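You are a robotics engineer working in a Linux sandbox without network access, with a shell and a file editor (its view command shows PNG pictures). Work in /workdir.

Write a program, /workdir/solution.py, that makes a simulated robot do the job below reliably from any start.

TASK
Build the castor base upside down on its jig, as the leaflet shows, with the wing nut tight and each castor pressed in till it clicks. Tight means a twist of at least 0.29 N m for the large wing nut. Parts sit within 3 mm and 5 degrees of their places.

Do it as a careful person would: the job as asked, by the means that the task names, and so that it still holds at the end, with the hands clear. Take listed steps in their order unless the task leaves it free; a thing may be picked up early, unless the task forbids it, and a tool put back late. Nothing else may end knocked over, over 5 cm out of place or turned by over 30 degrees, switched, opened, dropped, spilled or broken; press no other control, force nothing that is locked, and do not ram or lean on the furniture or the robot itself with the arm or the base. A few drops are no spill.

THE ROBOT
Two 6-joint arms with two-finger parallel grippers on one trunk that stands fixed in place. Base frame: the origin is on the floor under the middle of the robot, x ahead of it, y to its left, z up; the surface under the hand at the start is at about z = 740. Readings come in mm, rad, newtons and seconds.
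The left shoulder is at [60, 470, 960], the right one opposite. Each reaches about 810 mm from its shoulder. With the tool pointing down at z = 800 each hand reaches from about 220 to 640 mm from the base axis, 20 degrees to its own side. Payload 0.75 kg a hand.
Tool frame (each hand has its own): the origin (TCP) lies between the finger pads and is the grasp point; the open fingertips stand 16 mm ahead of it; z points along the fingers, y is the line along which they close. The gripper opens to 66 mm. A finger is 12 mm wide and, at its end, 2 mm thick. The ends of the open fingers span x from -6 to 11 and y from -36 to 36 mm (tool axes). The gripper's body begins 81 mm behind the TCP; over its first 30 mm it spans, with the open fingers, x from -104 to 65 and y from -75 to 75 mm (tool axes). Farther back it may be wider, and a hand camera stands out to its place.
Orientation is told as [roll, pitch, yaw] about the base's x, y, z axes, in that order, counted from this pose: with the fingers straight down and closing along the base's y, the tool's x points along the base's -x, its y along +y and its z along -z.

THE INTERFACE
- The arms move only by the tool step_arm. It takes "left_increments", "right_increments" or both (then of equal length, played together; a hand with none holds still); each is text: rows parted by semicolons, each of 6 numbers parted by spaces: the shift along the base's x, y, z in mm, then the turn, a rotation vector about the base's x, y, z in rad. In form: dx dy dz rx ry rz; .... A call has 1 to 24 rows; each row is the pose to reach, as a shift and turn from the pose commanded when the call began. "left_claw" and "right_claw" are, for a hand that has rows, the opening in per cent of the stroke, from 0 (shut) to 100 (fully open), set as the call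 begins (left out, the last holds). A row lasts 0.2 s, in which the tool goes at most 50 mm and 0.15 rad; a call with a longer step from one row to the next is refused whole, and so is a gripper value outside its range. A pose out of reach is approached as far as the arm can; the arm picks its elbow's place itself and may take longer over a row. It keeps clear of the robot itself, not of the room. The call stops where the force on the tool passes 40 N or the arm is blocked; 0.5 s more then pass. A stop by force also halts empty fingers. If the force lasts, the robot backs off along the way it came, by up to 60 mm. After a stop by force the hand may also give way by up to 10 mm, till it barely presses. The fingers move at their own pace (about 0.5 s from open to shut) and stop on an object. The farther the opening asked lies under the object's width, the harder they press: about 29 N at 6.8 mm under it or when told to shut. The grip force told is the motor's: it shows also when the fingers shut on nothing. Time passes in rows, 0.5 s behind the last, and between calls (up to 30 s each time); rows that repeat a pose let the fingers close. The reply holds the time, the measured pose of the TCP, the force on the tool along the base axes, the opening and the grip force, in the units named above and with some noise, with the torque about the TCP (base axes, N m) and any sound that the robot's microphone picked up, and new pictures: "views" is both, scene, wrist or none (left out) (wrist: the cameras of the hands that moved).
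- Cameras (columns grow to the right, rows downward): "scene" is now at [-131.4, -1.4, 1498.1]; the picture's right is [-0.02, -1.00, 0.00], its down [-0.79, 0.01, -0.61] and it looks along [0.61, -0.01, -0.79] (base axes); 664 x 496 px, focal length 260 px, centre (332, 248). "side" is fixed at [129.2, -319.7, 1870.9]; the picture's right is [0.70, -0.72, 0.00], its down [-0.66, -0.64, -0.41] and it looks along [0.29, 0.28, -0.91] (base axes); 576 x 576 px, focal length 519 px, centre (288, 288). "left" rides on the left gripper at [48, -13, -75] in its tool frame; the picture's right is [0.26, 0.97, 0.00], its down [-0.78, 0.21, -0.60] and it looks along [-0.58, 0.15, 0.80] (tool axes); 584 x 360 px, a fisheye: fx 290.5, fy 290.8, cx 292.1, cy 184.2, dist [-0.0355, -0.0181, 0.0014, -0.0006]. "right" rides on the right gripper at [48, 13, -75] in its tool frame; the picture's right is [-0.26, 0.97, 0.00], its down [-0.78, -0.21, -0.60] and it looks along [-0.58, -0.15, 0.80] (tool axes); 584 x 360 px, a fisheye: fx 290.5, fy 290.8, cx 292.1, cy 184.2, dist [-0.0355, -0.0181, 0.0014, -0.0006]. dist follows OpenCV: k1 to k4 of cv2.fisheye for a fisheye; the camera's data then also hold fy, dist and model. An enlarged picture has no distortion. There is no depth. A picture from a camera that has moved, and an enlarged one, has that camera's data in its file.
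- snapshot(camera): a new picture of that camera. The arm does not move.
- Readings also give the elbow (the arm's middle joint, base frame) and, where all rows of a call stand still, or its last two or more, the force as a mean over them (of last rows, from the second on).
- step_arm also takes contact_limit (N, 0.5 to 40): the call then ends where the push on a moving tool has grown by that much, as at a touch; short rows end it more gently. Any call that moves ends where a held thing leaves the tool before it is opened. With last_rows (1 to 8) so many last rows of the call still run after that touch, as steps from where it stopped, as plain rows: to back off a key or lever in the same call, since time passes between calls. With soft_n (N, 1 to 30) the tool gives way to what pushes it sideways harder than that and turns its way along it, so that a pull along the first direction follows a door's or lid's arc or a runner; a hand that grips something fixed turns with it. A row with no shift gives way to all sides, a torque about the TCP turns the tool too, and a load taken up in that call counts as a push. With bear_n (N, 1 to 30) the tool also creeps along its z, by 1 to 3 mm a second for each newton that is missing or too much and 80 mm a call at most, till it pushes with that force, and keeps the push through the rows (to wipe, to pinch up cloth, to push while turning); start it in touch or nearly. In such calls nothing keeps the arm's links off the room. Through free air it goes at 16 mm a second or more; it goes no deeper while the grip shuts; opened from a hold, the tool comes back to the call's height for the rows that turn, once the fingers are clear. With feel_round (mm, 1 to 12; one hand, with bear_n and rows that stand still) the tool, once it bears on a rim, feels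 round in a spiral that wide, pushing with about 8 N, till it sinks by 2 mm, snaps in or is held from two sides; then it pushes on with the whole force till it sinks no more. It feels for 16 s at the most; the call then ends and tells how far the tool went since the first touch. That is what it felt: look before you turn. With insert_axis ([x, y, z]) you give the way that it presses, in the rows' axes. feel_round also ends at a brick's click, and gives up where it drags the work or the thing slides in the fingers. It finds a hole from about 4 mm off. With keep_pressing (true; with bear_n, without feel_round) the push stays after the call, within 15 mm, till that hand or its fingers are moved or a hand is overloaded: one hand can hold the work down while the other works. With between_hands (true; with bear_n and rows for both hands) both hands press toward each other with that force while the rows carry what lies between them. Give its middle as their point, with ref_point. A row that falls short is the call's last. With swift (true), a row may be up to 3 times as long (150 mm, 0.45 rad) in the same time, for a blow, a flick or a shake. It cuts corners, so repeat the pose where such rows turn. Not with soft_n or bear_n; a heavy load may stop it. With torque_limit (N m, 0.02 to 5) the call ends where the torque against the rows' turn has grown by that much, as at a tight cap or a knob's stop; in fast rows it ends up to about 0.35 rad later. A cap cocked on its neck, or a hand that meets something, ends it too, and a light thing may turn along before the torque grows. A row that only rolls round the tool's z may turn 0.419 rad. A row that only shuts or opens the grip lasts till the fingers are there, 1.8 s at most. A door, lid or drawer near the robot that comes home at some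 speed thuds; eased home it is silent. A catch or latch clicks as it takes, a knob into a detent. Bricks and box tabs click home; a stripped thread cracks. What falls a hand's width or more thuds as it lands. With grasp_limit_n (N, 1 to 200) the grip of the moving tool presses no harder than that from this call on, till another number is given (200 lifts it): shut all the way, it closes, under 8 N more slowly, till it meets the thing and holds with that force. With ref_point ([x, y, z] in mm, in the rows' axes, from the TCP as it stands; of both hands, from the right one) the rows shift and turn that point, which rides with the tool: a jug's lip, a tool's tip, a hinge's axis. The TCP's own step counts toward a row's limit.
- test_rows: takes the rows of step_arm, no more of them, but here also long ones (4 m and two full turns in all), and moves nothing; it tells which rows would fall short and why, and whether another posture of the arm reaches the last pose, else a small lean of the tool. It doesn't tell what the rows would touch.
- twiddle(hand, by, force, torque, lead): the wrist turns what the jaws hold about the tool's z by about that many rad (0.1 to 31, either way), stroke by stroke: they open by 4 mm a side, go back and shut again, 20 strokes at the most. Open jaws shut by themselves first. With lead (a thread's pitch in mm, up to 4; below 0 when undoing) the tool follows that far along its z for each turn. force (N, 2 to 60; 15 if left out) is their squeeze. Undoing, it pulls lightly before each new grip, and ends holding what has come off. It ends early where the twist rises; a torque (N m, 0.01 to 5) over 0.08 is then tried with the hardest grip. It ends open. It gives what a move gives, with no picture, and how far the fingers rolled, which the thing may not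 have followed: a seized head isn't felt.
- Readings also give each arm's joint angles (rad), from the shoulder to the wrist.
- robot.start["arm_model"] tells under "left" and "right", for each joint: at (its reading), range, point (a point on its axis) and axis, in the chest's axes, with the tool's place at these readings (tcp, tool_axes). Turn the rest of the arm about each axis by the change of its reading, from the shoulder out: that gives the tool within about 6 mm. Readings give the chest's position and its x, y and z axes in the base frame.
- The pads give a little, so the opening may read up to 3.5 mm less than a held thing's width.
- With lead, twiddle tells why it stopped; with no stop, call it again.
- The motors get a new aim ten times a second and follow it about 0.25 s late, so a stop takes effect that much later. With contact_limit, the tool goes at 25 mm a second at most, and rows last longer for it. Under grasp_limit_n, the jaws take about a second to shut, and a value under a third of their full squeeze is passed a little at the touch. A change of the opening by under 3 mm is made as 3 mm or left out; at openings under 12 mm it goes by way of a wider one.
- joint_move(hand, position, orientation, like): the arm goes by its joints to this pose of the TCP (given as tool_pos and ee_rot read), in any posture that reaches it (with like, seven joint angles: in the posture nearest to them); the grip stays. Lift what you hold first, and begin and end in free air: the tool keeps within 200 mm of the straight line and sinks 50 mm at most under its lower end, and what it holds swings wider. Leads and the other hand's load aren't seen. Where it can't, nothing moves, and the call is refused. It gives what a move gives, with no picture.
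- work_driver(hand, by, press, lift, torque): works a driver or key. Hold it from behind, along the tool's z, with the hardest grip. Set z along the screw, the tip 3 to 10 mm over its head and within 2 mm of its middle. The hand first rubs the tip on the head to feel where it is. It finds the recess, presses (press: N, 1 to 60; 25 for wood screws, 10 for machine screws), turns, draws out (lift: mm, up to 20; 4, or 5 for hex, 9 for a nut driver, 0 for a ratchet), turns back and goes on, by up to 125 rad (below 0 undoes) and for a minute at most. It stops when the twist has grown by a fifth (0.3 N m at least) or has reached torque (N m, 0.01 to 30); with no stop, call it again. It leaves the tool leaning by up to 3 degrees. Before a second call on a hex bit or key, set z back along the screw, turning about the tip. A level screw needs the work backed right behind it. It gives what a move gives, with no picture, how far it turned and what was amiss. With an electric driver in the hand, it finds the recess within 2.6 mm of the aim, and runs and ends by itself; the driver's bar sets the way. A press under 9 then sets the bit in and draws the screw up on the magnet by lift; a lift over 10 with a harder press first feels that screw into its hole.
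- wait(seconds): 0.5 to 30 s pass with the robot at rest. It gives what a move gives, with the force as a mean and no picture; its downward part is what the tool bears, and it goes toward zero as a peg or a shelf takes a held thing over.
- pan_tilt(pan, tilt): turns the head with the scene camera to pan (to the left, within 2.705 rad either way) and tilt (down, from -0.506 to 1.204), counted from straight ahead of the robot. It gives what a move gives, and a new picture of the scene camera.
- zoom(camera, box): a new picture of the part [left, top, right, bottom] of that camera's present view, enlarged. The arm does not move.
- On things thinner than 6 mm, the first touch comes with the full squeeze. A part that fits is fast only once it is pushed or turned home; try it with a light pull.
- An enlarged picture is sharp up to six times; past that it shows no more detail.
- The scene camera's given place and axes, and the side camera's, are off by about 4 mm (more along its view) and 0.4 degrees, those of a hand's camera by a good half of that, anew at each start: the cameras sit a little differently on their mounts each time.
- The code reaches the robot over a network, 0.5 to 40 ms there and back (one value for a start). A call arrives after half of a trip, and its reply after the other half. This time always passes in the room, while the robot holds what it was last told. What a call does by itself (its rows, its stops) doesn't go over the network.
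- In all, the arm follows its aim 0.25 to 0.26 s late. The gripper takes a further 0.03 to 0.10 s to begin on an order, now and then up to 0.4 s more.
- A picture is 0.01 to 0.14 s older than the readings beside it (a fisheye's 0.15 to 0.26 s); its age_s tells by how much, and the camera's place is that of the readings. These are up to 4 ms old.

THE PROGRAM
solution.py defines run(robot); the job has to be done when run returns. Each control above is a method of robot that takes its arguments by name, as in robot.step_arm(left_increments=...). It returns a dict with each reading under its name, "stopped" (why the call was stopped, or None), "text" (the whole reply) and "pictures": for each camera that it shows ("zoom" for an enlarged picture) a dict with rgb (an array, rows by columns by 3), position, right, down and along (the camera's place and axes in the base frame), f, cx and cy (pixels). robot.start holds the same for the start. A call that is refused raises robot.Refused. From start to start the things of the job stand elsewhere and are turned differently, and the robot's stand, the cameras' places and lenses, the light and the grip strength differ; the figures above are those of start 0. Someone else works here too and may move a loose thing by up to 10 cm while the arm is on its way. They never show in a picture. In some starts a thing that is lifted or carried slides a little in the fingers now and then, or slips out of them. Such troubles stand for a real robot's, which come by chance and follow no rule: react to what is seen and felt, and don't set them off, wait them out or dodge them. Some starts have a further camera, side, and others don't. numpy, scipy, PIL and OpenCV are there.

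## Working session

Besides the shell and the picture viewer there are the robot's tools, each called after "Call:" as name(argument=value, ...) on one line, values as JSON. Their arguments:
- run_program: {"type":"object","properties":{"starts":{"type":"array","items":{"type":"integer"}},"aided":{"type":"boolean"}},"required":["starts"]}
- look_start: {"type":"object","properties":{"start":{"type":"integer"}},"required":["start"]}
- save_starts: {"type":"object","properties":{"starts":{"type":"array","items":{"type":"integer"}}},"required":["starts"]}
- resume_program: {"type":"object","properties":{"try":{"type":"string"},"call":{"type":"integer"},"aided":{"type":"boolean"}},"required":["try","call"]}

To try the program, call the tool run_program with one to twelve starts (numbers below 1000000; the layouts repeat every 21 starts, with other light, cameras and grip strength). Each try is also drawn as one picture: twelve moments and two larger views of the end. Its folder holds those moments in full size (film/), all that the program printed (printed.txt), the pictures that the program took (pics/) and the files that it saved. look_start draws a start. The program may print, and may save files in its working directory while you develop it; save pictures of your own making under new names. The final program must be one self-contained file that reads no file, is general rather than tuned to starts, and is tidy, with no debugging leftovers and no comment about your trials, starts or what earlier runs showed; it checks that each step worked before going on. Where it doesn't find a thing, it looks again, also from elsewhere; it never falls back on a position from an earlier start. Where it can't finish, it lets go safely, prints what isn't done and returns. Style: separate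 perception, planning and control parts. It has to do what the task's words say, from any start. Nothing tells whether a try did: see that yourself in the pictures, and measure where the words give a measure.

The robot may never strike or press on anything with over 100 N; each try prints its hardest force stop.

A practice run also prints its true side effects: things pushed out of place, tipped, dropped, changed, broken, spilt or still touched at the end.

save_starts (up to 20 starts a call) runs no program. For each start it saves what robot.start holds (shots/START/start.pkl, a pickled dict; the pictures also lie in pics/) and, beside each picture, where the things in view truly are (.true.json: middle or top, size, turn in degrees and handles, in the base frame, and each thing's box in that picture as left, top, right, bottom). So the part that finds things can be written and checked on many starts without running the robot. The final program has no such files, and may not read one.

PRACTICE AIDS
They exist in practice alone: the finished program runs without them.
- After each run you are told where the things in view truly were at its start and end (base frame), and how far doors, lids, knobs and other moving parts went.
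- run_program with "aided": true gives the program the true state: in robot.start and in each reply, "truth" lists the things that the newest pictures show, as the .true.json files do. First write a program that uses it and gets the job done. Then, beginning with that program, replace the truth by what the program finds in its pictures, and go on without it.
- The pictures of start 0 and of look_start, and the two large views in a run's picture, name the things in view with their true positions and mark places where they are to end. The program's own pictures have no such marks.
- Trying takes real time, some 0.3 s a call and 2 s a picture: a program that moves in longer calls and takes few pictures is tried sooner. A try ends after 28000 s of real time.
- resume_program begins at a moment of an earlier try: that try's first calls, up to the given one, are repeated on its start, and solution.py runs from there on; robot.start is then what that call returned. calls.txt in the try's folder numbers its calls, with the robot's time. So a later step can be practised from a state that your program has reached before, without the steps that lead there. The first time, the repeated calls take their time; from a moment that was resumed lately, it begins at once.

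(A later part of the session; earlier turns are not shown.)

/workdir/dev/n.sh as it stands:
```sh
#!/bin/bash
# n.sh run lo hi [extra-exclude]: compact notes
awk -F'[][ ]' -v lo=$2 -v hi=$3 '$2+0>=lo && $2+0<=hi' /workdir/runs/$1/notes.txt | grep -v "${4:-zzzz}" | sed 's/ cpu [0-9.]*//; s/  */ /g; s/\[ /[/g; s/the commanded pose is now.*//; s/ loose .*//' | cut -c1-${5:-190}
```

View /workdir/runs/036_start49/film.png

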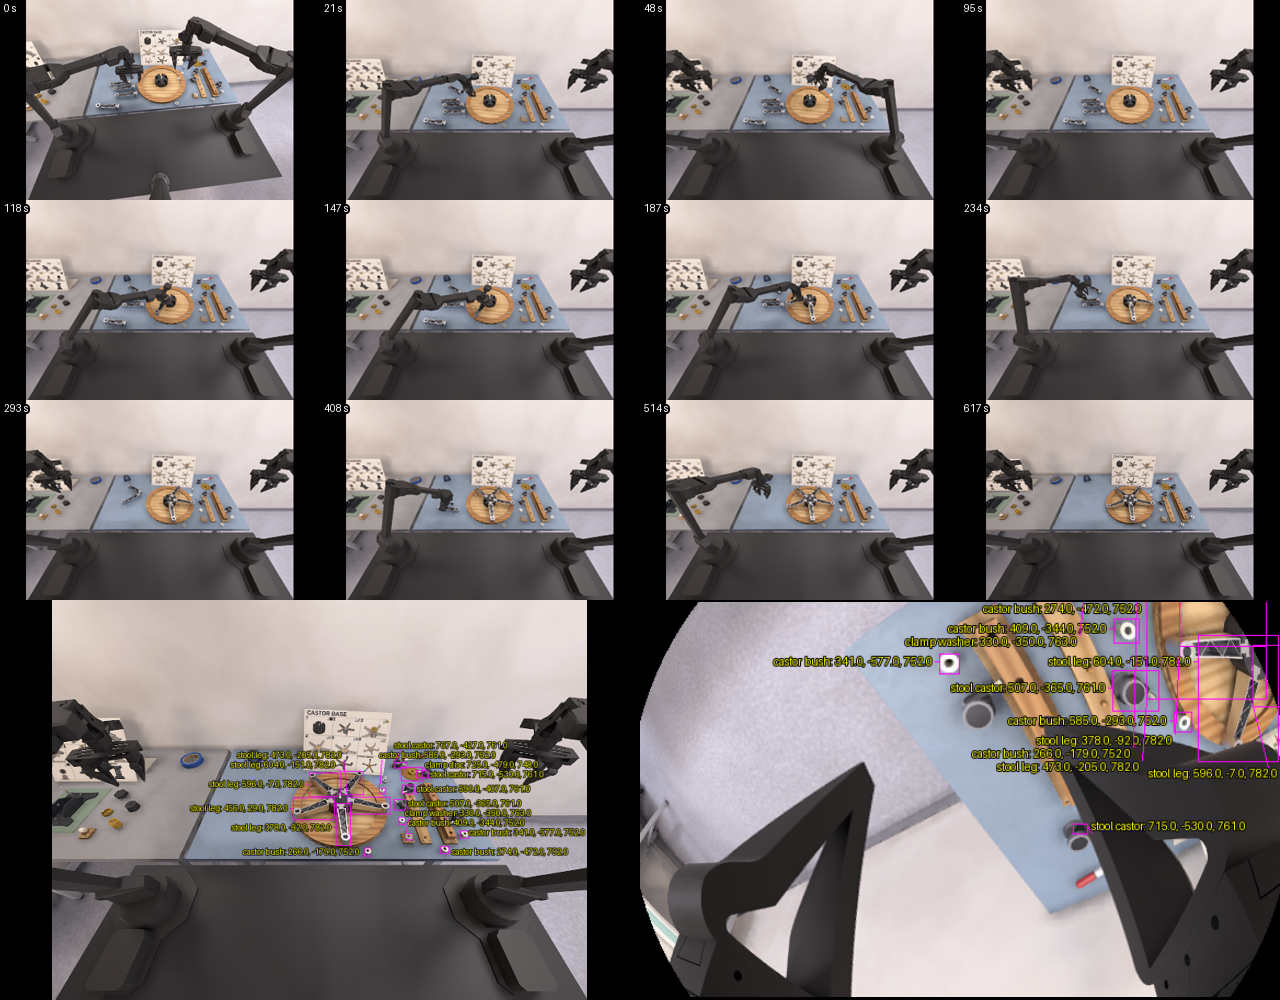

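```bash
cd /workdir; dev/n.sh 036_start49 360 420 zzzz 600 | head -40; echo; dev/n.sh 036_start43 420 500 zzzz 300 | head -70
```

```text
[361 419s] find_load leg s0.78 n227 d[-0.3 0.8 -0.4 -0.2 -0.1 -0.1] 
[361 419s] find_support hub s0.70 n78 d[0.2 0.9 0.4 0. 0. -1.8] 
[361 419s] look miss [-1.5 -1.3 57.9] rot [-0.7 0. 1.9] F [0.7 -0.6 -1.6] w 34.0 m 109
[368 424s] find_load leg s0.79 n227 d[-0.1 0.1 -0.1 -0.2 0.1 -0. ] 
[368 424s] find_support hub s0.66 n65 d[0.4 -0.3 0.3 -0.1 -0.1 -0.3] 
[368 424s] look miss [-0.2 -0.4 43.5] rot [-0.1 -0.2 0.5] F [0.2 -1.5 -3.1] w 34.0 m 131
[370 426s] find_load leg s0.75 n227 d[0.1 -0.2 -0.6 -0.6 -0.3 -0. ] 
[370 426s] find_support hub s0.67 n123 d[-0.2 0.1 -0.1 -0. 0.1 -0.4] 
[370 426s] look miss [-0.9 1.1 28.7] rot [-0.4 -0.2 0.2] F [-3.6 2.3 -1. ] w 34.0 m 159
[371 428s] release [459.9 31. 762.6] off [0. -0.1 -0.1 -0.1 -0.1 0.1] tilt 27 q [0.8 0.92 1.06 0.26 0.75 -0.53] F [-7.7 8.5 6. ]
[375 432s] find_released leg s0.80 n359 d[0.1 0.3 0.4 0.1 -0. 0.2] 
[375 432s] seated_slot hub s0.70 n562 d[0.5 0.9 0.5 -0.1 0.1 -0.3] 3
[375 432s] FITTED leg 3
[377 435s] sync left moved [-1.2 0.5 0.1 0.2 0.3 0.2] bias was [-0. -0.1 0.4 0.1 -0.5 -0.1] miss [-1.2 1.1 -0.9 0.1 0.2 -0.1] strength 14.0 res 6.4 True
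[379 436s] close_view turned -104.8 fitted 5 missing {'castor': 3, 'bush': 2}
[379 436s] TROUBLE Trouble no way was found to take the clamp disc ['fit_one', 'carry_out']
[383 446s] sync left moved [-0.3 -0.1 -0. -0.1 -0. 0.1] bias was [0.1 0. 0. -0. -0. 0.1] miss [-0.2 -0.4 -0.4 -0. 0. 0.1] strength 14.0 res 9.9 True
[395 446s] overview turned -104.4 fitted 5 missing {'clamp disc': 1, 'castor': 3}
[397 457s] sync left moved [0.3 -0.2 -0.1 -0. -0. 0. ] bias was [0.1 0.1 0.2 0. 0.1 -0. ] miss [-1.9 0.1 -2.2 0.4 0.4 -0.2] strength 14.0 res 6.4 True
[399 458s] close_view turned -104.4 fitted 5 missing {'castor': 3, 'bush': 2}
[399 458s] TROUBLE Trouble no way was found to take the clamp disc ['fit_one', 'carry_out']
[401 465s] sync left moved [-0.5 -0.5 -0.1 0.1 0.1 -0. ] bias was [-0.1 0.1 -0. 0.1 -0. -0. ] miss [-0.1 0.3 -0.9 -0.1 0.3 0.1] strength 14.0 res 9.8 True
[413 465s] overview turned -104.4 fitted 5 missing {'clamp disc': 1, 'castor': 3}
[415 475s] sync left moved [0.9 -0.6 -0.2 -0.1 -0.2 -0. ] bias was [0.1 -0. 0.2 0. 0.1 0. ] miss [-2.3 0.1 -2.1 0.2 0.4 -0.1] strength 14.0 res 6.4 True
[417 476s] close_view turned -104.4 fitted 5 missing {'castor': 3, 'bush': 2}
[417 476s] TROUBLE Trouble no way was found to take the clamp disc ['fit_one', 'carry_out']
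[419 484s] sync left moved [-0.9 0.3 0.1 -0. 0.1 0.2] bias was [0.3 -0.1 0.1 -0. -0.1 0.2] miss [-0.6 -1.8 0. 0.1 -0. 0. ] strength 14.0 res 9.9 True

[424 492s] grasp 321 tilt 18 q [0.32 0.9 1.18 -0.31 0.85 1.05] miss [-0.3 -0.5 0.2 -0.2 -0.3 0. ] width 39.6 of 40.0 F [-4.1 -0.7 -0.6]
[425 494s] lift [3. -0.9 34.9 -0.6 -0.4 0.2] res 1.20
[427 499s] sync right moved [0.4 -1.7 -0.2 -0.5 -0.1 -0.1] bias was [0. 0.1 -0.1 -0.6 0. 0.1] miss [1.4 2.3 4.9 0.2 -1. 0.2] strength 14.0 res 1.4 True
[429 500s] find_load clamp disc s0.65 n281 d[-0.1 -0.1 0.5 0.1 -0. 0. ] 
[429 500s] find_support hub s0.70 n75 d[0.3 -0.6 0.5 0.2 0. -0.2] 
[429 500s] look miss [1.4 2.8 45.8] rot [0.1 -1. 0.4] F [0.3 1.6 -2.9] w 39.6 m 88
[432 502s] find_load clamp disc s0.67 n281 d[-0. 0. 0.1 0.1 0. -0. ] 
[432 502s] find_support hub s0.67 n144 d[0.2 0. -0.6 -0.1 -0. 0. ] 
[432 502s] look miss [-0. -0.3 30.4] rot [-0.2 0. 0.2] F [-1. -0.6 -2.4] w 39.6 m 114
[434 504s] find_load clamp disc s0.65 n281 d[0. 0. -0. 0. -0.1 0. ] 
[434 504s] find_support hub s0.68 n201 d[-0.2 -0.2 0.1 -0. -0.1 -0.1] 
[434 504s] look miss [0.6 -0.3 17.7] rot [-0.4 -0.1 0.4] F [1.4 1.3 -0.4] w 39.6 m 136
[435 505s] release [498.7 -89.8 802. ] off [0.9 0.4 0.9 -0.2 -0.1 0.2] tilt 18 q [0.79 0.78 1.18 -0.22 0.9 0.69] F [-3.9 -2.2 5.9]
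[439 509s] find_released clamp disc s0.74 n309 d[0.7 -0.2 0.4 -0.2 -0.1 -0. ] 
[439 509s] seated_slot hub s0.74 n317 d[-0. -1.2 -0.1 0. 0.1 0.1] 0
[439 509s] FITTED clamp disc 0
[439 509s] MOVE right washer [324.7 -352.9 763.1] cost 2.6 
[441 514s] sync right moved [-0.4 -1.1 -0.2 0.1 0.2 -0.1] bias was [0.2 0.3 -0.1 -0.1 0. 0.1] miss [-1.8 -0. -1. 0.2 0.2 -0.1] strength 14.0 res 8.2 True
[443 515s] refine washer s0.75 n103 d[0.6 1. 0.4 -0.5 0.8 -0.1] 
[443 515s] seated_slot None
[446 518s] grasp 83 tilt 9 q [0.49 0.34 2.24 -0.14 0.67 2.69] miss [0.6 1.1 1.2 0.2 0. 0.3] width 28.8 of 30.0 F [1.5 -0.2 5.2]
[447 520s] lift [-0.5 -1. 30.1 -0.3 0.2 0.1] res 8.22
[450 527s] sync right moved [-0.3 -0.4 -0.5 -0.1 0.1 0.1] bias was [-0.2 0.2 0.1 0.1 0.1 -0.1] miss [-0.4 -0.4 0.5 -0.1 0.1 -0.1] strength 14.0 res 3.2 True
[452 528s] find_load washer s0.78 n109 d[-0.5 -0.5 0.3 -0.8 0.3 0. ] 
[452 528s] find_support hub s0.70 n146 d[0.2 -1. 0.6 0.1 0.2 -0. ] 
[452 528s] look miss [-1.4 0. 25.2] rot [-0.7 0.3 -0. ] F [-4.6 -3.3 -0.7] w 28.8 m 121
[459 532s] find_load washer s0.78 n109 d[-0. -0. 0. -0.4 -0.3 0. ] 
[459 532s] find_support hub s0.72 n157 d[-0. 0.2 0. 0.1 -0. -0. ] 
[459 532s] look miss [-0.3 0.4 13.8] rot [-0.1 0. -0.2] F [-0.8 -0.1 -1.1] w 28.8 m 135
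[461 534s] find_load washer s0.79 n110 d[-0.2 -0.1 0.1 -4.2 4.5 0. ] 
[461 534s] find_support hub s0.70 n168 d[0.3 0.3 -0.5 -0. 0. 0. ] 
[461 534s] look miss [0.7 1.3 10.3] rot [-3.4 3.7 0.3] F [-2.1 -2.4 9. ] w 28.8 m 138
[461 534s] slide
[463 536s] find_load washer s0.74 n107 d[-1. -0.8 1.1 -17.5 19.7 0.4] 
[463 536s] find_support hub s0.70 n160 d[-0.4 -0.4 0.6 -0. 0. -0. ] 
[463 536s] look miss [-0.1 0.1 8.2] rot [-17.2 19.6 0.5] F [-0.3 -1.1 -2.4] w 28.8 m 144
[464 538s] release [498.7 -89.9 818.7] off [1.4 1. 10.2 -0.1 -0.3 0.2] tilt 41 q [0.72 0.59 1.65 0.08 0.17 -0.07] F [1. 1.4 0.2]
[468 542s] find_released washer LOST s0.00 n0 d[0. 0. 0. 0. 0. 0.] washer LOST s0.00 n0 d[0. 0. 0. 0. 0. 0.] 
[468 542s] TROUBLE Mislaid the washer is not where it was ['fit_one', 'carry_out', '_', 'carry_out', 'seat', 'finish', '_', 'release']
[470 546s] sync right moved [-0.8 0.3 0.4 0.2 0.2 0. ] bias was [0.1 0. 0.2 0.1 -0.1 -0.1] miss [-0.4 -0.4 -1. -0.2 0.1 -0.1] strength 14.0 res 9.8 True
[482 546s] overview turned -124.0 fitted 6 missing {}
[482 546s] TROUBLE Trouble no way was found to take the washer ['fit_one', 'carry_out']
[496 554s] overview turned -124.0 fitted 6 missing {}
[496 554s] TROUBLE Trouble no way was found to take the washer ['fit_one', 'carry_out']
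```

```bash
cd /workdir; cat src/25_observer.py src/24_scene.py; cat dev/dbg.py
```

```text
def spun(pose, point, angles):
    """A pose turned about the vertical through a point, by each of some angles in degrees."""
    return turned_about(pose, point, EZ, np.array(angles) * DEG)


def is_seated(body, seat, across):
    """Whether a part is down in a seat whose place is known to within across."""
    tip = FITTINGS[body.shape].tip
    miss = apply(body.pose, tip) - apply(seat, tip)
    loosely = body.shape in (NUT, CASTOR)       # these two go the last of the way later
    return (norm(miss[:2]) < across and abs(miss[2]) < (3.5 if loosely else 2.0)
            and lean(body.pose) < (7 if loosely else 3.5) * DEG)


class Observer:
    """Keeps a scene up to date from pictures."""

    def __init__(self, scene):
        self.scene, self.head = scene, None

    def overview(self, view):
        """Takes in the head's view of the whole work top; gives the fitted parts that it does not show."""
        scene, first = self.scene, self.head is None
        if first:
            view.camera = Body(view.told, [4, 4, 10, 0.007, 0.007, 0.007])
            aim_camera(view, [scene.hub], 30)
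            fit([(view, [scene.hub])], (8, 5, 3, 2, 1.3, 1, 1))
            self.head = Body(view.camera.pose)
        view.camera = self.head
        edges, colours = EdgeMap(view), Colours(view, scene.centre)
        if first:
            outline = cv2.convexHull(np.argwhere(colours.top)[:, ::-1].astype(np.int32))
            scene.top = view.on_level(outline[:, 0], TABLE)
        self.find_turn(edges)
        doubted = self.check_seats(view)
        within = np.array(list(itertools.product((200, 840), (-800, 700), [TABLE + 10])))
        survey = self.survey(edges, colours, outlined(view, [scene.top]) & outlined(view, [within]))
        if first:
            scene.fixtures = survey.fixtures()
        scene.loose += survey.parts(scene.missing())
        heights = self.unknown_heights(view, survey.strange(), colours.shaded)
        if first:
            scene.tall = np.maximum(scene.tall, np.where(heights > TABLE + 120, heights, 0))
        scene.ground = np.maximum(scene.tall, np.where(heights > TABLE + 120, 0, heights))
        return doubted

    def close_view(self, view):
        """Takes in a wide view from a hand's camera."""
        scene, edges = self.scene, EdgeMap(view)
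        if len(Colours.samples(view, scene.centre)) < 20:
            return
        fingers = silhouette(view, [Body(view.camera.pose @ pose, shape=shape) for shape, pose, _ in view.covers], 4)
        edges.blank(fingers)
        pixels = np.moveaxis(np.indices(view.size[::-1])[::-1], 0, -1)
        near = np.linalg.norm(view.on_level(pixels, TABLE) - view.camera.pose[:3, 3], axis=-1) < 420
        for body in self.survey(edges, Colours(view, scene.centre), near & ~fingers).parts(scene.missing()):
            scene.loose.append(body)
            close = np.linalg.norm(Relief.grid() - body.centre, axis=-1) < body.shape.radius + 50
            scene.ground[close] = scene.tall[close]

    def survey(self, edges, colours, region):
        """Forgets the loose parts that are gone, and gives a search of the view for new ones."""
        scene = self.scene
        scene.loose = [body for body in scene.loose if self.may_be_there(edges.view, body)]
        flat = [body for body in scene.assembly() if body.shape in (HUB, LEG, DISC)]
        rest = [body for body in scene.assembly() if body.shape not in (HUB, LEG, DISC)]
        region = region & (cv2.erode(colours.bare.astype(np.uint8), round_kernel(6)) == 0)
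        return Survey(edges, [*flat, scene.jig, *scene.fixtures], rest + scene.loose, region, colours)

    def covers(self, *without):
        """All the bodies of the scene but some loose ones and some (shape, slot)."""
        scene = self.scene
        return [scene.jig, *scene.assembly(without), *scene.fixtures,
                *(body for body in scene.loose if body not in without)]

    def may_be_there(self, view, body):
        """Whether the view shows a loose part where it was, or could not show it."""
        seen = observe(view, body.shape, body.pose, level_spread(body.pose, 2, 1, 0.02, 0.04), self.covers(body))
        return seen.support > 0.5 or seen.seen < 0.15 * len(body.shape.edges)

    def find_turn(self, edges):
        """Finds how the hub is turned, from its legs if it has any."""
        scene, view = self.scene, edges.view
        legs = {slot: pose for (shape, slot), pose in scene.fitted.items() if shape is LEG}
        turns = np.arange(-180, 180) * DEG
        hubs, still = scene.hub.pose @ turn(EZ, turns), np.zeros((1, 2), int)
        scores = [edges.scores(edges.coarse, LEG, hubs @ pose, still) for pose in legs.values()]
        scores = np.mean(scores or [edges.scores(edges.fine, HUB, hubs, still)], 0)[:, 0]
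        scene.turn_hub(turns[np.argmax(scores - 0.1 * abs(turns))])
        misses = []
        for slot, pose in legs.items():
            pose = scene.hub.pose @ pose
            leg = observe(view, LEG, pose, level_spread(pose, 3, 0.5, 0.005, 0.03), self.covers((LEG, slot)))
            if leg.support > 0.5:
                misses.append(scene.turn_toward(leg.pose, slot))
        if misses:
            scene.turn_hub(np.mean(misses))

    def check_seats(self, view):
        """Takes the parts that lie in an empty seat as loose; gives the fitted ones that seem to be gone."""
        scene, order, doubted = self.scene, list(FITTINGS), []
        for shape, slot in [(shape, slot) for shape in order for slot in range(FITTINGS[shape].count)]:
            key, later = (shape, slot), order[order.index(shape) + 1:]
            if key in scene.fitted and shape is not NUT and any(other[0] in later for other in scene.fitted):
                continue
            if key in scene.fitted:
                body = self.in_seat(view, shape, slot)
                if body.support < 0.35 and body.seen > 30:
                    doubted.append(key)
            elif shape is scene.next_shape() and scene.missing()[shape] > 0:
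                body = self.in_seat(view, shape, slot)
                if body.support > 0.6 and all(norm(body.centre - other.centre) > 10 for other in scene.loose):
                    scene.loose.append(body)
        return doubted

    def confirm(self, view, shape, slot):
        """Whether a picture from a hand's camera shows a fitted part in its seat."""
        self.find_support(view, shape, slot, self.scene.hub.pose @ support_pose(shape, slot))
        return self.in_seat(view, shape, slot).support > 0.45

    def in_seat(self, view, shape, slot):
        """The best fit of a part at a seat, in any turn that it may have there."""
        seat = self.scene.hub.pose @ self.scene.fitted.get((shape, slot), seat_pose(shape, slot))
        spread, covers = level_spread(seat, 2.5, 3 if shape is NUT else 1, 0.02, 0.1), self.covers((shape, slot))
        body = observe(view, shape, seat, spread, covers, 4)
        if body.support < 0.6 and shape in (NUT, CASTOR):
            body = best_of(observe(view, shape, pose, spread, covers, 5)
                           for pose in spun(seat, seat[:3, 3], range(0, 360, 20)))
        return body

    def unknown_heights(self, view, strange, shaded):
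        """How high a thing may stand on each cell, if all of it is to show in the strange pixels."""
        cores = cv2.morphologyEx((strange & ~shaded).astype(np.uint8), cv2.MORPH_OPEN, round_kernel(6))
        strange = cv2.dilate(cores, np.ones((71, 71), np.uint8)) & strange
        strange = cv2.morphologyEx(strange, cv2.MORPH_OPEN, round_kernel(7))
        strange = cv2.morphologyEx(strange, cv2.MORPH_CLOSE, round_kernel(12)) > 0
        grid, heights = Relief.grid(), np.full(Relief.SIZE, TABLE, np.float32)
        alive = Relief.within(self.scene.top, 10) & view.contains(view.project(grid))
        for rise in range(0, 300, 6):
            pixels = view.project(grid[alive] + rise * EZ)
            columns, rows = pixels.clip(0, view.size - 1).astype(int).T
            alive[alive] = strange[rows, columns]
            heights[alive] = TABLE + rise + 6
        return heights

    def refine(self, view, body):
        """Fits a loose part anew from a close picture; tells whether it is still there."""
        seen = locate(view, body.shape, spun(body.pose, body.centre, (0, 14, -14, 28, -28)),
                      level_spread(body.pose, 4, 1.5, 0.06, 0.15), self.covers(body), 12)
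        if seen:
            body.pose = seen.pose
        return bool(seen)

    def find_load(self, view, tool, load):
        """Fits a held part anew, which may have slid or swung between the fingers; gives its body or None."""
        pad = inverse(load.held) @ shift(PAD)
        carry = np.kron(np.eye(2), pad[:3, :3])
        carry[:3, 3:] = np.cross(np.eye(3), pad[:3, 3]) @ pad[:3, :3]
        spread = carry @ np.diag(np.square([2, 0.5, 2, 0.03, 0.12, 0.03])) @ carry.T
        poses = tool @ turned_about(load.held, PAD, EY, np.array([0, 8, -8, 18, -18, 30, -30]) * DEG)
        body = locate(view, load.shape, poses, spread, self.covers(), 8)
        if body:
            steady = observe(view, load.shape, poses[0], spread / 16, self.covers(), widths=(3, 2, 1.3, 1, 1))
            body = steady if steady.evidence > 0.9 * body.evidence else body
            load.held = inverse(tool) @ body.pose
        return body

    def find_hub(self, view, pose, covers=()):
        """The hub's pose as a hand's camera sees it, or None. Its turn is kept, where it shows."""
        scene, spin = self.scene, 0.001 if (DISC, 0) in self.scene.fitted else 0.04
        hub = locate(view, HUB, spun(pose, pose[:3, 3], (0, 6, -6) if spin > 0.01 else (0,)),
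                     level_spread(pose, 2, 1, 0.004, spin), [*scene.assembly()[1:], *covers], 4)
        if hub:
            scene.turn_hub(wrap(heading(hub.pose[:, 0]) - heading(scene.hub.pose[:, 0])))
        return hub and hub.pose

    def find_leg(self, view, pose, slot, covers=(), doubt=3.0):
        """A fitted leg's pose as a hand's camera sees it, or None. The hub's turn is set by it."""
        scene = self.scene
        leg = locate(view, BUSHED_LEG if (BUSH, slot) in scene.fitted else LEG,
                     spun(pose, scene.centre, (0, 5, -5, 10, -10) if doubt > 2 else (0,)),
                     level_spread(pose, doubt, 1, 0.004, doubt / 100),
                     [*scene.assembly([(LEG, slot), (BUSH, slot)]), *covers], 4 * doubt)
        if leg:
            scene.turn_hub(scene.turn_toward(leg.pose, slot))
        return leg and leg.pose

    def find_support(self, view, shape, slot, pose, covers=(), doubt=3.0):
        """The frame that a seat is given in, as a hand's camera sees it near a pose; or None."""
        if FITTINGS[shape].support is LEG:
            return self.find_leg(view, pose, slot, covers, doubt)
        hub = self.find_hub(view, pose @ inverse(support_pose(shape, slot)), covers)
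        return None if hub is None else hub @ support_pose(shape, slot)

    def seated_slot(self, view, body):
        """The empty slot that a loose part is seen to sit in, or None."""
        slot = self.scene.slot_near(body)
        if slot is not None:
            support = self.scene.hub.pose @ support_pose(body.shape, slot)
            support = self.find_support(view, body.shape, slot, support, [body])
            if support is not None and is_seated(body, support @ FITTINGS[body.shape].seat, 3.0):
                return slot
        return None

    def find_released(self, view, body):
        """Fits a part that was let go just over its pose; tells whether it has come to rest there."""
        poses = [raised(body.pose, height) for height in (0, 4, 10, 18)]
        seen = locate(view, body.shape, poses, level_spread(body.pose, 1.5, 4, 0.04, 0.08), self.covers(body), 5)
        if seen:
            body.pose = seen.pose
        return bool(seen) or self.refine(view, body)

    def find_nut(self, view):
        """The nut's height over the washer, or None. Its pose is kept in the scene."""
        scene = self.scene
        disc, nut = (scene.hub.pose @ scene.fitted[shape, 0] for shape in (DISC, NUT))
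        seen = locate(view, DISC, [disc], level_spread(disc, 2, 1, 0.004, 0.001), [Body(nut, shape=NUT)], 3)
        if not seen:
            return None
        offset = shift(seen.pose[:3, 3] - disc[:3, 3])
        body = best_of(observe(view, NUT, pose, level_spread(nut, 0.7, 2, 0.01, 0.2), widths=(8, 5, 3, 2, 1.3, 1, 1))
                       for pose in offset @ nut @ turn(EZ, np.arange(8) * math.pi / 8))
        if body.support < 0.5:
            return None
        height = (inverse(seen.pose) @ body.pose)[2, 3]
        own = turn(EZ, heading(body.pose[:, 0]) - heading(scene.hub.pose[:, 0]))
        scene.fitted[NUT, 0] = raised(own, HUB_TOP + height)
        return height - DISC_TOP - WASHER_TOP


@dataclasses.dataclass
class Load:
    """A part in a hand, and the grip that it was taken with."""

    shape: Shape
    origin: np.ndarray          # the pose that it was taken from
    held: np.ndarray            # its pose in the tool's frame
    width: float
    opening: float
    presses: bool


class Scene:
    """What is known about the work top: the hub, the parts that are fitted or loose, and the rest."""

    SWEEP = 213.0               # how far from the hub the fitted legs reach

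    def __init__(self, hub):
        self.hub = hub
        self.fitted = {}        # by (shape, slot): the part's pose in the hub's frame
        self.tight = False
        self.loose, self.fixtures = [], []
        self.top = None         # the corners of the work top, as far as it was seen
        self.home = self.tall = self.ground = None
        self.start()

    def start(self):
        """Takes the hub's pose as the one that it stands at by itself."""
        self.home = heading(self.hub.pose[:, 0])
        self.tall = Relief([self.jig]).height
        self.tall[Relief.grid()[..., 0] < 205] = TABLE + 100        # the robot's own stand
        self.ground = self.tall.copy()                              # with things of unknown kind

    @property
    def centre(self):
        return self.hub.pose[:3, 3]

    @property
    def jig(self):
        return Body(shift(self.centre), shape=JIG)

    @property
    def turned(self):
        """How far the hub is turned from the way that it stood at first."""
        return wrap(heading(self.hub.pose[:, 0]) - self.home)

    def turn_hub(self, angle):
        self.hub.pose = self.hub.pose @ turn(EZ, angle)

    def turn_toward(self, leg, slot):
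        """The turn of the hub that would bring a slot's socket to that of a leg's pose."""
        return wrap(heading(apply(leg, EX * SOCKET) - self.centre) - heading(self.hub.pose[:, 0]) - slot * 72 * DEG)

    def assembly(self, without=()):
        return [self.hub] + [Body(self.hub.pose @ pose, shape=key[0])
                             for key, pose in self.fitted.items() if key not in without]

    def empty(self, shape):
        """The slots that still lack a kind of part."""
        return [slot for slot in range(FITTINGS[shape].count) if (shape, slot) not in self.fitted]

    def slot_near(self, body):
        """The empty slot that a loose part seems to sit in, or None."""
        tip = FITTINGS[body.shape].tip
        misses = {slot: apply(body.pose, tip) - apply(self.hub.pose @ seat_pose(body.shape, slot), tip)
                  for slot in self.empty(body.shape)}
        return next((slot for slot, miss in misses.items() if norm(miss[:2]) < 20 and abs(miss[2]) < 9), None)

    def riders(self):
        """The loose parts that seem to sit in a seat."""
        return [body for body in self.loose if self.slot_near(body) is not None]

    def seat_like(self, body, slot):
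        """A slot's seat, turned about its z as a part is."""
        seat = self.hub.pose @ seat_pose(body.shape, slot)
        return seat @ turn(EZ, heading((inverse(seat) @ body.pose)[:, 0]) * (FITTINGS[body.shape].spins > 1))

    def adopt(self, body, slot):
        """Counts a loose part as fitted."""
        self.loose.remove(body)
        self.fitted[body.shape, slot] = inverse(self.hub.pose) @ self.seat_like(body, slot)

    def next_shape(self):
        """The first kind of part in the leaflet's order that is not all in yet, or None."""
        return next((shape for shape in FITTINGS if self.empty(shape)), None)

    def missing(self):
        """How many parts of each kind are neither fitted nor known to lie somewhere."""
        return {shape: len(self.empty(shape)) - sum(body.shape is shape for body in self.loose)
                for shape in USUAL_RESTS}

    def in_the_way(self):
        """The loose parts that a fitted leg may run into."""
        clouds = [apply(body.pose, body.shape.cloud) - self.centre for body in self.loose]
        return [body for body, cloud in zip(self.loose, clouds)
                if ((np.hypot(*cloud.T[:2]) < self.SWEEP) & (cloud[:, 2] > SLOT_FLOOR - 3)).any()]

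    def lying_on(self, body):
        """The loose parts that lie on or over another."""
        top, found = Relief([body]).widened(-2), []
        for other in self.loose:
            cloud = apply(other.pose, other.shape.cloud)
            under = top[Relief.cells(cloud)]
            if other is not body and ((under > TABLE + 1) & (cloud[:, 2] > under + 1)).sum() > 2:
                if other.centre[2] > body.centre[2]:
                    found.append(other)
        return found
LOG=[]
class Proxy:
    def __init__(s,robot,n=0): s._r=robot; s.start=robot.start; s.Refused=robot.Refused; s.n=n; s.t=robot.start.get('t',0); Proxy.me=s; s.last={}; s.peak=0
    def __getattr__(s,name):
        if name.startswith('_'): raise AttributeError(name)
        def call(**k):
            try: r=getattr(s._r,name)(**k)
            except s.Refused as e: LOG.append(dict(name=name,args=k,refused=str(e))); note('REFUSED',name,str(e)[:200]); raise
            s.n+=1; s.t=r.get('t',s.t)
            keep={a:b for a,b in r.items() if a not in('pictures','arm_model')}
            if 'left_tool_pos' in r: s.last=keep
            if r.get('stopped'): note('STOP',r['stopped'])
            if r.get('heard'): note('HEARD',r['heard'])
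            LOG.append(dict(name=name,args=k,reply=keep,n=s.n,where=[f.name for f in traceback.extract_stack() if f.name not in('hook','<lambda>')][-9:-2])); return r
        return call
def note(*a):
    line='[%d %.0fs] '%(Proxy.me.n,Proxy.me.t)+' '.join(('%.2f'%x if isinstance(x,(float,np.floating)) else str(x)) for x in a)
    with open('notes.txt','a') as f: f.write(line+'\n')
def hooked(owner,name):
    def deco(f):
        old=owner[name] if isinstance(owner,dict) else getattr(owner,name)
        def hook(*a,**k): return f(old,*a,**k)
        if isinstance(owner,dict): owner[name]=hook
        else: setattr(owner,name,hook)
    return deco
def force(arm): return np.array(Proxy.me.last[arm.side+'_ft_force'])
DEPTH=[0]; SEEN=[]
@hooked(globals(),'locate')
def _(old,view,shape,poses,spread,covers,reach):
    b=old(view,shape,poses,spread,covers,reach); SEEN.append((b or Body(poses[0],shape=shape),bool(b),poses[0])); return b
def watch(name):
    @hooked(Observer,name)
    def _(old,o,view,*a):
        top=not DEPTH[0]; n=Proxy.me.n; t=time.process_time()
        if top: os.makedirs('o',exist_ok=True); store((o,view,a),'o/%04d_%s.pkl'%(n,name)); SEEN.clear()
        DEPTH[0]+=1
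        try: r=old(o,view,*a)
        finally: DEPTH[0]-=1
        if top:
            if name in('overview','close_view'):
                sc=o.scene; bodies=sc.loose+sc.assembly()+sc.fixtures; im=overlay(view,bodies)
                note(name,'cpu %.1f'%(time.process_time()-t),'turned %.1f'%(sc.turned/DEG),'fitted',len(sc.fitted),'missing',{s.name:c for s,c in sc.missing().items() if c},'loose',[(b.shape.name[:4],*b.centre.round().astype(int).tolist()) for b in sc.loose])
            else:
                view.__dict__.setdefault('found',[]).extend(b for b,_,_ in SEEN)
                if name=='find_nut' and r is not None: view.found.append(Body(o.scene.hub.pose@o.scene.fitted[NUT,0],shape=NUT))
                im=overlay(view,view.found)
                note('   ',name,*['%s %s s%.2f n%d d%s'%(b.shape.name,'' if ok else 'LOST',b.support,b.seen,difference(b.pose,g)*U) for b,ok,g in SEEN],'' if name not in('find_nut','seated_slot','confirm') else r,'cpu %.1f'%(time.process_time()-t))
                del_found=view.found
            os.makedirs('s',exist_ok=True); cv2.imwrite('s/%04d.jpg'%n,im[...,::-1],[1,88])
        return r
for _n in 'overview close_view refine find_load find_leg find_support seated_slot find_released find_nut confirm'.split(): watch(_n)
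@hooked(Job,'step')
def _(old,j):
    os.makedirs('st',exist_ok=True); store(j,'st/%04d.pkl'%Proxy.me.n); pickle.dump(LOG,open('log.pkl','wb'))
    if UNTIL(j): raise KeyboardInterrupt
    try: return old(j)
    except Trouble as e: note('TROUBLE',type(e).__name__,str(e),[f.name for f in traceback.extract_tb(e.__traceback__) if f.name!='hook'][2:]); raise
@hooked(Calibration,'solve')
def _(old,c):
    r=old(c); note('cal',r,c.hub.pose[:3,3]); return r
@hooked(Worker,'carry_out')
def _(old,w,m): note('MOVE',m.arm.side,m.body.shape.name,m.body.centre,'cost %.1f'%m.cost,'staging' if m.staging else ''); old(w,m)
@hooked(Worker,'grasp')
def _(old,w,arm,body,k):
    tool=body.pose@GRIPS[body.shape].poses[k]
    try: old(w,arm,body,k)
    finally: note('  grasp',k,'tilt %.0f'%(180-lean(arm.pose)/DEG),'q',np.array2string(arm.q,precision=2),'miss',difference(tool,arm.pose)*U,'width %.1f of %.1f'%(arm.opening,GRIPS[body.shape].widths[k]),'F',force(arm))
@hooked(Worker,'release')
def _(old,w,arm,e):
    note('  release',e[:3,3],'off',difference(arm.pose@arm.load.held,e)*U,'tilt %.0f'%(180-lean(arm.pose)/DEG),'q',np.array2string(arm.q,precision=2),'F',force(arm)); return old(w,arm,e)
@hooked(Insertion,'look')
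def _(old,s,*a,**k): r=old(s,*a,**k); note('  look miss',s.miss,'rot',difference(s.arm.pose,s.tool(0))[3:]*57.3,'F',force(s.arm),'w %.1f'%s.arm.opening,'m %.0f'%s.arm.margin(s.arm.pose,s.mouth)); return r
@hooked(Arm,'press')
def _(old,arm,goal,point,f):
    try: old(arm,goal,point,f)
    finally: note('  press',f,'tip',apply(arm.pose,point)-apply(goal,point),'rot',difference(arm.pose,goal)[3:]*57.3,'F',force(arm))
@hooked(Worker,'turn_hub')
def _(old,w,a):
    t=w.scene.turned; note('TURN %.0f'%(a/DEG)); old(w,a); note('  turned %.1f -> %.1f'%(wrap(w.scene.turned-t)/DEG,w.scene.turned/DEG))
@hooked(Spanner,'stroke')
def _(old,s,slowly):
    r=old(s,slowly); note('  stroke',slowly,r); return r
@hooked(Insertion,'slide')
def _(old,s,d): note('  slide'); old(s,d)
@hooked(Arm,'sync')
def _(old,arm,q=None):
    p,b=arm.pose,arm.bias/DEG; old(arm,q); note('  sync',arm.side,'moved',difference(arm.pose,p)*U,'bias was',b,'' if q is None else 'miss %s'%(difference(arm.pose,arm.chain.forward(q))*U),'strength %.1f res %.1f'%(arm.chain.strength,arm.reserve),arm.synced)
@hooked(Worker,'lift')
def _(old,w,arm):
    p=arm.pose; old(w,arm); note('  lift',difference(arm.pose,p)*U,'res %.2f'%arm.reserve)
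@hooked(Scene,'adopt')
def _(old,s,b,slot): note('FITTED',b.shape.name,slot); old(s,b,slot)
RESUME=None; UNTIL=lambda j:False
@hooked(Job,'__init__')
def _(old,j,rig):
    if RESUME: j.__dict__.update(fetch(RESUME,Proxy.me).__dict__); AFTER(j)
    else: old(j,rig)
@hooked(Rig,'__init__')
def _(old,r,robot):
    if not RESUME: old(r,robot)
AFTER=lambda j:None
_run=run
def run(robot):
    try: _run(Proxy(robot,int(RESUME[-8:-4]) if RESUME else 0))
    except KeyboardInterrupt: pass
    except Exception: print(traceback.format_exc()[-900:]); note(traceback.format_exc())
    finally: pickle.dump(LOG,open('log.pkl','wb')); note('END')
```

```bash
cd /workdir; grep overview runs/036_start49/notes.txt | head -3 | cut -c1-700; ls runs/036_start49/s | head -30 | tr '\n' ' '; cat src/23_survey.py; cat dev/t.py
```

```text
[55 53s] overview cpu 10.6 turned 0.0 fitted 0 missing {'clamp disc': 1, 'castor': 3} loose [('leg', 296, 349, 762), ('leg', 462, 235, 762), ('leg', 389, 216, 762), ('leg', 669, 257, 760), ('leg', 517, 274, 762), ('cast', 596, -413, 762), ('cast', 506, -369, 760), ('wash', 334, -350, 763), ('bush', 270, -178, 752), ('bush', 590, -293, 752), ('bush', 515, -241, 764), ('wing', 667, -325, 752), ('bush', 763, 2, 757), ('bush', 755, -93, 758)]
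[264 294s] overview cpu 6.7 turned -173.9 fitted 3 missing {'clamp disc': 1, 'castor': 3} loose [('leg', 669, 257, 760), ('cast', 596, -413, 762), ('cast', 506, -369, 760), ('wash', 334, -350, 763), ('bush', 270, -178, 752), ('bush', 590, -293, 752), ('wing', 667, -325, 752), ('bush', 763, 2, 757), ('bush', 413, -341, 754), ('leg', 538, 267, 762), ('bush', 766, 26, 756)]
[395 446s] overview cpu 6.4 turned -104.4 fitted 5 missing {'clamp disc': 1, 'castor': 3} loose [('cast', 596, -413, 762), ('cast', 506, -369, 760), ('wash', 334, -350, 763), ('bush', 270, -178, 752), ('bush', 590, -293, 752), ('wing', 667, -325, 752), ('bush', 413, -341, 754), ('bush', 718, 31, 754), ('bush', 767, 24, 754)]
0055.jpg 0059.jpg 0071.jpg 0077.jpg 0083.jpg 0092.jpg 0099.jpg 0105.jpg 0111.jpg 0113.jpg 0115.jpg 0117.jpg 0125.jpg 0131.jpg 0137.jpg 0139.jpg 0144.jpg 0153.jpg 0157.jpg 0166.jpg 0173.jpg 0179.jpg 0185.jpg 0187.jpg 0192.jpg 0204.jpg 0210.jpg 0219.jpg 0226.jpg 0228.jpg 

def stitch(pictures):
    """One picture out of enlarged parts of the same camera's view."""
    f = pictures[0]["f"]
    boxes = np.array([np.r_[-p["cx"], -p["cy"], np.shape(p["rgb"])[1] - p["cx"],
                            np.shape(p["rgb"])[0] - p["cy"]] * f / p["f"] for p in pictures])
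    low = boxes[:, :2].min(0) + 2
    size = (boxes[:, 2:].max(0) - 2 - low).astype(int)
    rgb = np.zeros((size[1], size[0], 3), np.uint8)
    for picture, box in zip(pictures, boxes):
        scale = f / picture["f"]
        cv2.warpAffine(np.ascontiguousarray(picture["rgb"]),
                       np.c_[np.eye(2) * scale, box[:2] - low + (scale - 1) / 2],
                       tuple(size), rgb, cv2.INTER_LINEAR, cv2.BORDER_TRANSPARENT)
    return dict(pictures[0], rgb=rgb, cx=-low[0], cy=-low[1])


class Colours:
    """A view's colours, as they differ from that of the bare work top round the jig."""

    def __init__(self, view, centre):
        colour = np.log(cv2.GaussianBlur(view.rgb.astype(np.float32), (0, 0), 2) + 10)
        smooth = view.tensor(2.0)[..., ::2].sum(2) < FAINT ** 2
        spots = tuple(self.samples(view, centre).astype(int).T[::-1])
        usual = self.commonest(colour[spots][smooth[spots]] if smooth[spots].any() else colour[spots])
        colour -= usual
        self.light, self.warmth = colour.mean(2), colour[..., 0] - colour[..., 2]
        tint = np.linalg.norm(colour - self.light[..., None], axis=2) / max(norm(usual - usual.mean()), 0.08)
        patches = cv2.connectedComponents((smooth & (tint < 1.1)).astype(np.uint8), connectivity=4)[1]
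        area, plain = np.bincount(patches.ravel()), smooth & (tint < 0.7)
        self.shaded = (tint < 0.9) & (self.light > -0.9) & (self.light < 0.2)
        tint, light = (np.bincount(patches.ravel(), part.ravel()) / np.maximum(area, 1) for part in (tint, self.light))
        bare = (area > 300) & (tint < 0.55) & (light > -0.6) & (light < 0.25) & (np.arange(len(area)) > 0)
        self.bare = bare[patches]
        broad = cv2.morphologyEx((self.bare & plain).astype(np.uint8), cv2.MORPH_OPEN, round_kernel(8))
        count, patches = cv2.connectedComponents(broad)
        self.top = (np.bincount(patches[spots], minlength=count) > 0.03 * len(spots[0]))[patches] & (broad > 0)

    @staticmethod
    def samples(view, centre):
        """Pixels of the work top to both sides of the jig; many of them show it bare."""
        places = centre + np.array(list(itertools.product(range(-220, 201, 20), range(-460, 461, 20), [0])))
        pixels = view.project(places[np.linalg.norm(places - centre, axis=1) > 235])
        return pixels[view.contains(pixels)]

    @staticmethod
    def commonest(colours):
        hues = colours - 0.85 * colours.mean(1, keepdims=True)
        alike = np.linalg.norm(hues[:, None] - hues, axis=-1) < 0.06
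        return np.median(colours[alike[alike.sum(1).argmax()]], 0)

    def like(self, shape):
        """The pixels that have a colour which a part may have."""
        darkest, lightest, coldest, warmest = TONES[shape]
        return ((self.light > darkest) & (self.light < lightest) & ~self.bare
                & (self.warmth > coldest) & (self.warmth < warmest))


def all_round(count):
    """Directions that are spread evenly over the sphere."""
    rise = (np.arange(count) + 0.5) / count * 2 - 1
    angles = np.arange(count) * math.pi * (3 - math.sqrt(5))
    return np.c_[np.sqrt(1 - rise ** 2)[:, None] * np.c_[np.cos(angles), np.sin(angles)], rise]


def pitched(step):
    """Directions all round in a shape's x-z plane."""
    return [(math.sin(angle * DEG), 0, math.cos(angle * DEG)) for angle in range(0, 360, step)]


TONES = {LEG: (-3, 3, -0.3, 0.5), DISC: (-1, 1, 0.65, 3), CASTOR: (-3, -0.25, -0.1, 0.5),
         WASHER: (-0.3, 1, 0, 0.6), BUSH: (-0.25, 3, 0.05, 0.6), NUT: (-1, 1, -0.3, 0.6)}
USUAL_RESTS = {     # in the order of the search: large parts first
    LEG: resting(LEG, [EZ], 72), DISC: resting(DISC, [EZ], 1), CASTOR: resting(CASTOR, [EY, -EY], 24),
    WASHER: resting(WASHER, [EZ], 1), BUSH: np.r_[resting(BUSH, [EZ, -EZ], 1), resting(BUSH, [(1, 0, 0.2)], 18)],
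    NUT: resting(NUT, [EZ], 12, 2)}
ODD_RESTS = {
    LEG: resting(LEG, [EY, -EY, (0.07, 0, -1), (0.15, 0, 1), (-0.15, 0, 1)], 72),
    DISC: resting(DISC, [(0.2, 0, 1), (0.4, 0, 1), (0.36, 0, -1), -EZ], 12),
    CASTOR: resting(CASTOR, [*pitched(15), *all_round(40)], 18),
    BUSH: resting(BUSH, pitched(20)[1:9], 18), NUT: resting(NUT, all_round(40), 14),
    WASHER: resting(WASHER, [(0.3, 0, 1), (0.7, 0, 1)], 10)}
LOOK_ALIKES = {     # turns of a part that leave most of its outline as it is
    CASTOR: [shift(AXLE) @ turn(EY, k * 15 * DEG) @ turn(EZ, flip) @ shift(-AXLE)
             for k in range(24) for flip in (0, math.pi)]}
FIXTURE_RESTS = {RACK: resting(RACK, [EZ], 120, 2), PEG_BOARD: resting(PEG_BOARD, [EZ], 120, 2),
                 STAND: resting(STAND, [EZ], 8, 4), LEAFLET: turn(EZ, np.arange(-24, 25) * DEG)}


def observe(view, shape, pose, spread, covers=(), reach=0, widths=(5, 3, 2, 1.3, 1, 1)):
    """A shape fitted to a view, from a pose that may be off by reach, among some other bodies."""
    body, others = Body(pose, spread, shape), view.covers
    view.covers = others + [(cover.shape, cover.pose, False) for cover in covers]
    if reach:
        depth = apply(inverse(view.camera.pose) @ pose, shape.middle)[2]
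        offset, _ = best_offset(view, [body], reach * view.f / depth)
        body.pose = shift(view.camera.pose[:3, :2] @ offset * depth / view.f) @ pose
    fit([(view, [body])], widths)
    view.covers = others
    return body


def best_of(bodies):
    return max(bodies, key=lambda body: body.evidence)


def locate(view, shape, poses, spread, covers, reach):
    """The best fit from the first of some poses or, if that is poor, from any of them; or None."""
    covers = [body for body in covers if norm(body.centre - poses[0][:3, 3]) < body.shape.radius + 170]
    widths = (8, 5, 3, 2, 1.3, 1, 1)
    fits = [observe(view, shape, poses[0], spread, covers),
            observe(view, shape, poses[0], spread, covers, reach, widths)]
    if best_of(fits).support < 0.64:
        fits += [observe(view, shape, pose, spread, covers, reach, widths) for pose in poses[1:]]
    body = best_of(fits)
    return body if body.support > 0.5 and body.seen > 20 else None


def find_hub(view):
    """The hub on its jig, anywhere before the robot, or None."""
    box = np.array(list(itertools.product((350, 720), (-300, 300), [TABLE + 45])))
    matches = EdgeMap(view).search(HUB, resting(HUB, [EZ], 12, 5), outlined(view, [box]), 6)
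    hubs = [observe(view, HUB, pose, level_spread(pose, 8, 8, 0.007, 0.2), widths=(8, 5, 3, 2, 1.3, 1, 1))
            for _, poses in matches[:2] for pose in poses[:1]]
    if not hubs or best_of(hubs).support < 0.55:
        return None
    pose = best_of(hubs).pose
    place = view.on_level(view.project(pose[:3, 3]), TABLE)
    return Body(frame(rot(EZ * heading(pose[:, 0])), place), shape=HUB)


class Survey:
    """What one view of the work top shows, apart from the things that are known already."""

    def __init__(self, edges, supports, known, region, colours):
        """Parts may lie on the supports, but not on the other known things."""
        self.view, self.edges, self.colours = edges.view, edges, colours
        self.known, self.found, self.region = supports + known, [], region.copy()
        for body in self.known:
            self.explain(body, body in supports)

    def explain(self, body, support=False):
        """Takes a thing out of the search."""
        if not support and body.shape is not DISC:
            mask = silhouette(self.view, [body], 2)
            self.edges.blank(mask)
            self.region &= ~mask
        elif len(body.shape.edges):
            self.edges.erase(body)

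    def fixtures(self):
        behind = self.known[0].pose[:3, 3] + list(itertools.product((250, 450), (-200, 200), [LEAFLET.middle[2]]))
        for shape, rests in FIXTURE_RESTS.items():
            region = outlined(self.view, [behind]) if shape is LEAFLET else self.region
            matches = self.edges.search(shape, rests, region, 12)
            bodies = [observe(self.view, shape, poses[0], level_spread(poses[0], 5, 1, 0.004, 0.05),
                              widths=(3, 2, 1.3, 1)) for _, poses in matches[:3]]
            if bodies and best_of(bodies).support > 0.5:
                self.known.append(best_of(bodies))
                self.explain(self.known[-1], True)
        return [body for body in self.known if body.shape in FIXTURE_RESTS]

    def strange(self):
        """The pixels that show neither the bare work top nor a thing that is known."""
        return ~self.colours.bare & ~silhouette(self.view, self.known + self.found, 12)

    def parts(self, wanted):
        """Finds up to so many loose parts of each shape, first in their usual rests, then in any."""
        for rests, least in ((USUAL_RESTS, 0.6), (ODD_RESTS, 0.48)):
            for shape, count in wanted.items():
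                missing = count - sum(body.shape is shape for body in self.found)
                if missing > 0:
                    self.look_for(shape, rests[shape] if rests is USUAL_RESTS
                                  else np.r_[USUAL_RESTS[shape], rests[shape]], missing, least)
        return self.found

    def likely_region(self, shape, like):
        """Where a part's middle may be: among pixels of its colour, but not on some broad thing."""
        if shape is LEG:
            return self.region & like
        scale = self.view.f / norm(self.view.camera.pose[:3, 3] - self.known[0].centre)
        broad = cv2.morphologyEx(self.strange().astype(np.uint8), cv2.MORPH_OPEN,
                                 np.ones((round(30 * scale), round(200 * scale)), np.uint8))
        like = like & self.region & (broad == 0)
        return self.region & (cv2.blur(like.astype(np.float32), (round(shape.radius * 0.7 * scale),) * 2) > 0.25)

    def look_for(self, shape, rests, count, least):
        floor, like = Relief(self.known + self.found).widened(-3), self.colours.like(shape)
        matches = self.edges.search(shape, rests, self.likely_region(shape, like), 30 + 8 * count)
        matches = [(score, poses, apply(poses[0], shape.middle)) for score, poses in matches if score > 0.45]
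        bodies = []
        while matches and len(bodies) < count + 8 and sum(b.support > 0.62 for b in bodies) < count:
            score, _, place = matches[0]
            same = [norm(other - place) < min(30, shape.radius) for _, _, other in matches]
            rivals = [pose for (other, poses, _), near in zip(matches, same) if near and other > score - 0.06
                      for pose in poses]
            matches = [match for match, near in zip(matches, same) if not near]
            bodies.append(self.examine(shape, rivals[:8], floor))
            if like[silhouette(self.view, bodies[-1:])].mean() < 0.4:
                bodies[-1].support = 0.0
        for body in sorted(bodies, key=lambda body: -body.support):
            column, row = self.view.project(body.centre).clip(0, self.view.size - 1).astype(int)
            if count > 0 and body.support > least and self.region[row, column]:
                self.found.append(body)
                self.explain(body)
                count -= 1

    def examine(self, shape, poses, floor):
        """The best fit from some matches, and from the turns of that fit that look much like it."""
        covers = self.known + self.found
        body = best_of(self.settled(shape, pose, floor, covers) for pose in poses)
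        if shape in LOOK_ALIKES and body.support > 0.42:
            turned = [observe(self.view, shape, body.pose @ change, None, covers, widths=(1.5,))
                      for change in LOOK_ALIKES[shape]]
            turned.sort(key=lambda other: -other.evidence)
            body = best_of([body] + [self.settled(shape, other.pose, floor, covers) for other in turned[:3]])
        return body

    def settled(self, shape, pose, floor, covers):
        """Fits a match, once it is moved along its ray till it lies on what is under it."""
        ray = self.view.camera.pose[:3, 3] - apply(pose, shape.middle)
        moves = np.outer(np.arange(-30, 90), ray / ray[2])
        points = apply(pose, shape.points) + moves[:, None]
        clear = (points[..., 2] - floor[Relief.cells(points)]).min(1) > -0.8
        pose = shift(moves[clear.argmax()]) @ pose
        return observe(self.view, shape, pose, level_spread(pose, 4, 1.5, 0.06, 0.2), covers,
                       widths=(3, 2, 1.3, 1, 1))
#!/usr/bin/env python3
# tile pictures: t.py cols size files...
import sys; sys.path.insert(0,'/workdir/dev')
from tools import *
n,s=int(sys.argv[1]),int(sys.argv[2]); ims=[]
for f in sys.argv[3:]:
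    i=np.array(Image.open(f).convert('RGB')); i=cv2.resize(i,None,fx=s/max(i.shape),fy=s/max(i.shape),interpolation=cv2.INTER_AREA)
    cv2.putText(i,os.path.basename(f)[:-4][:22],(3,13),0,.45,(255,255,0),1); ims.append(i)
tile(ims,n,'a.png')
```

View /workdir/runs/036_start49/s/0055.jpg

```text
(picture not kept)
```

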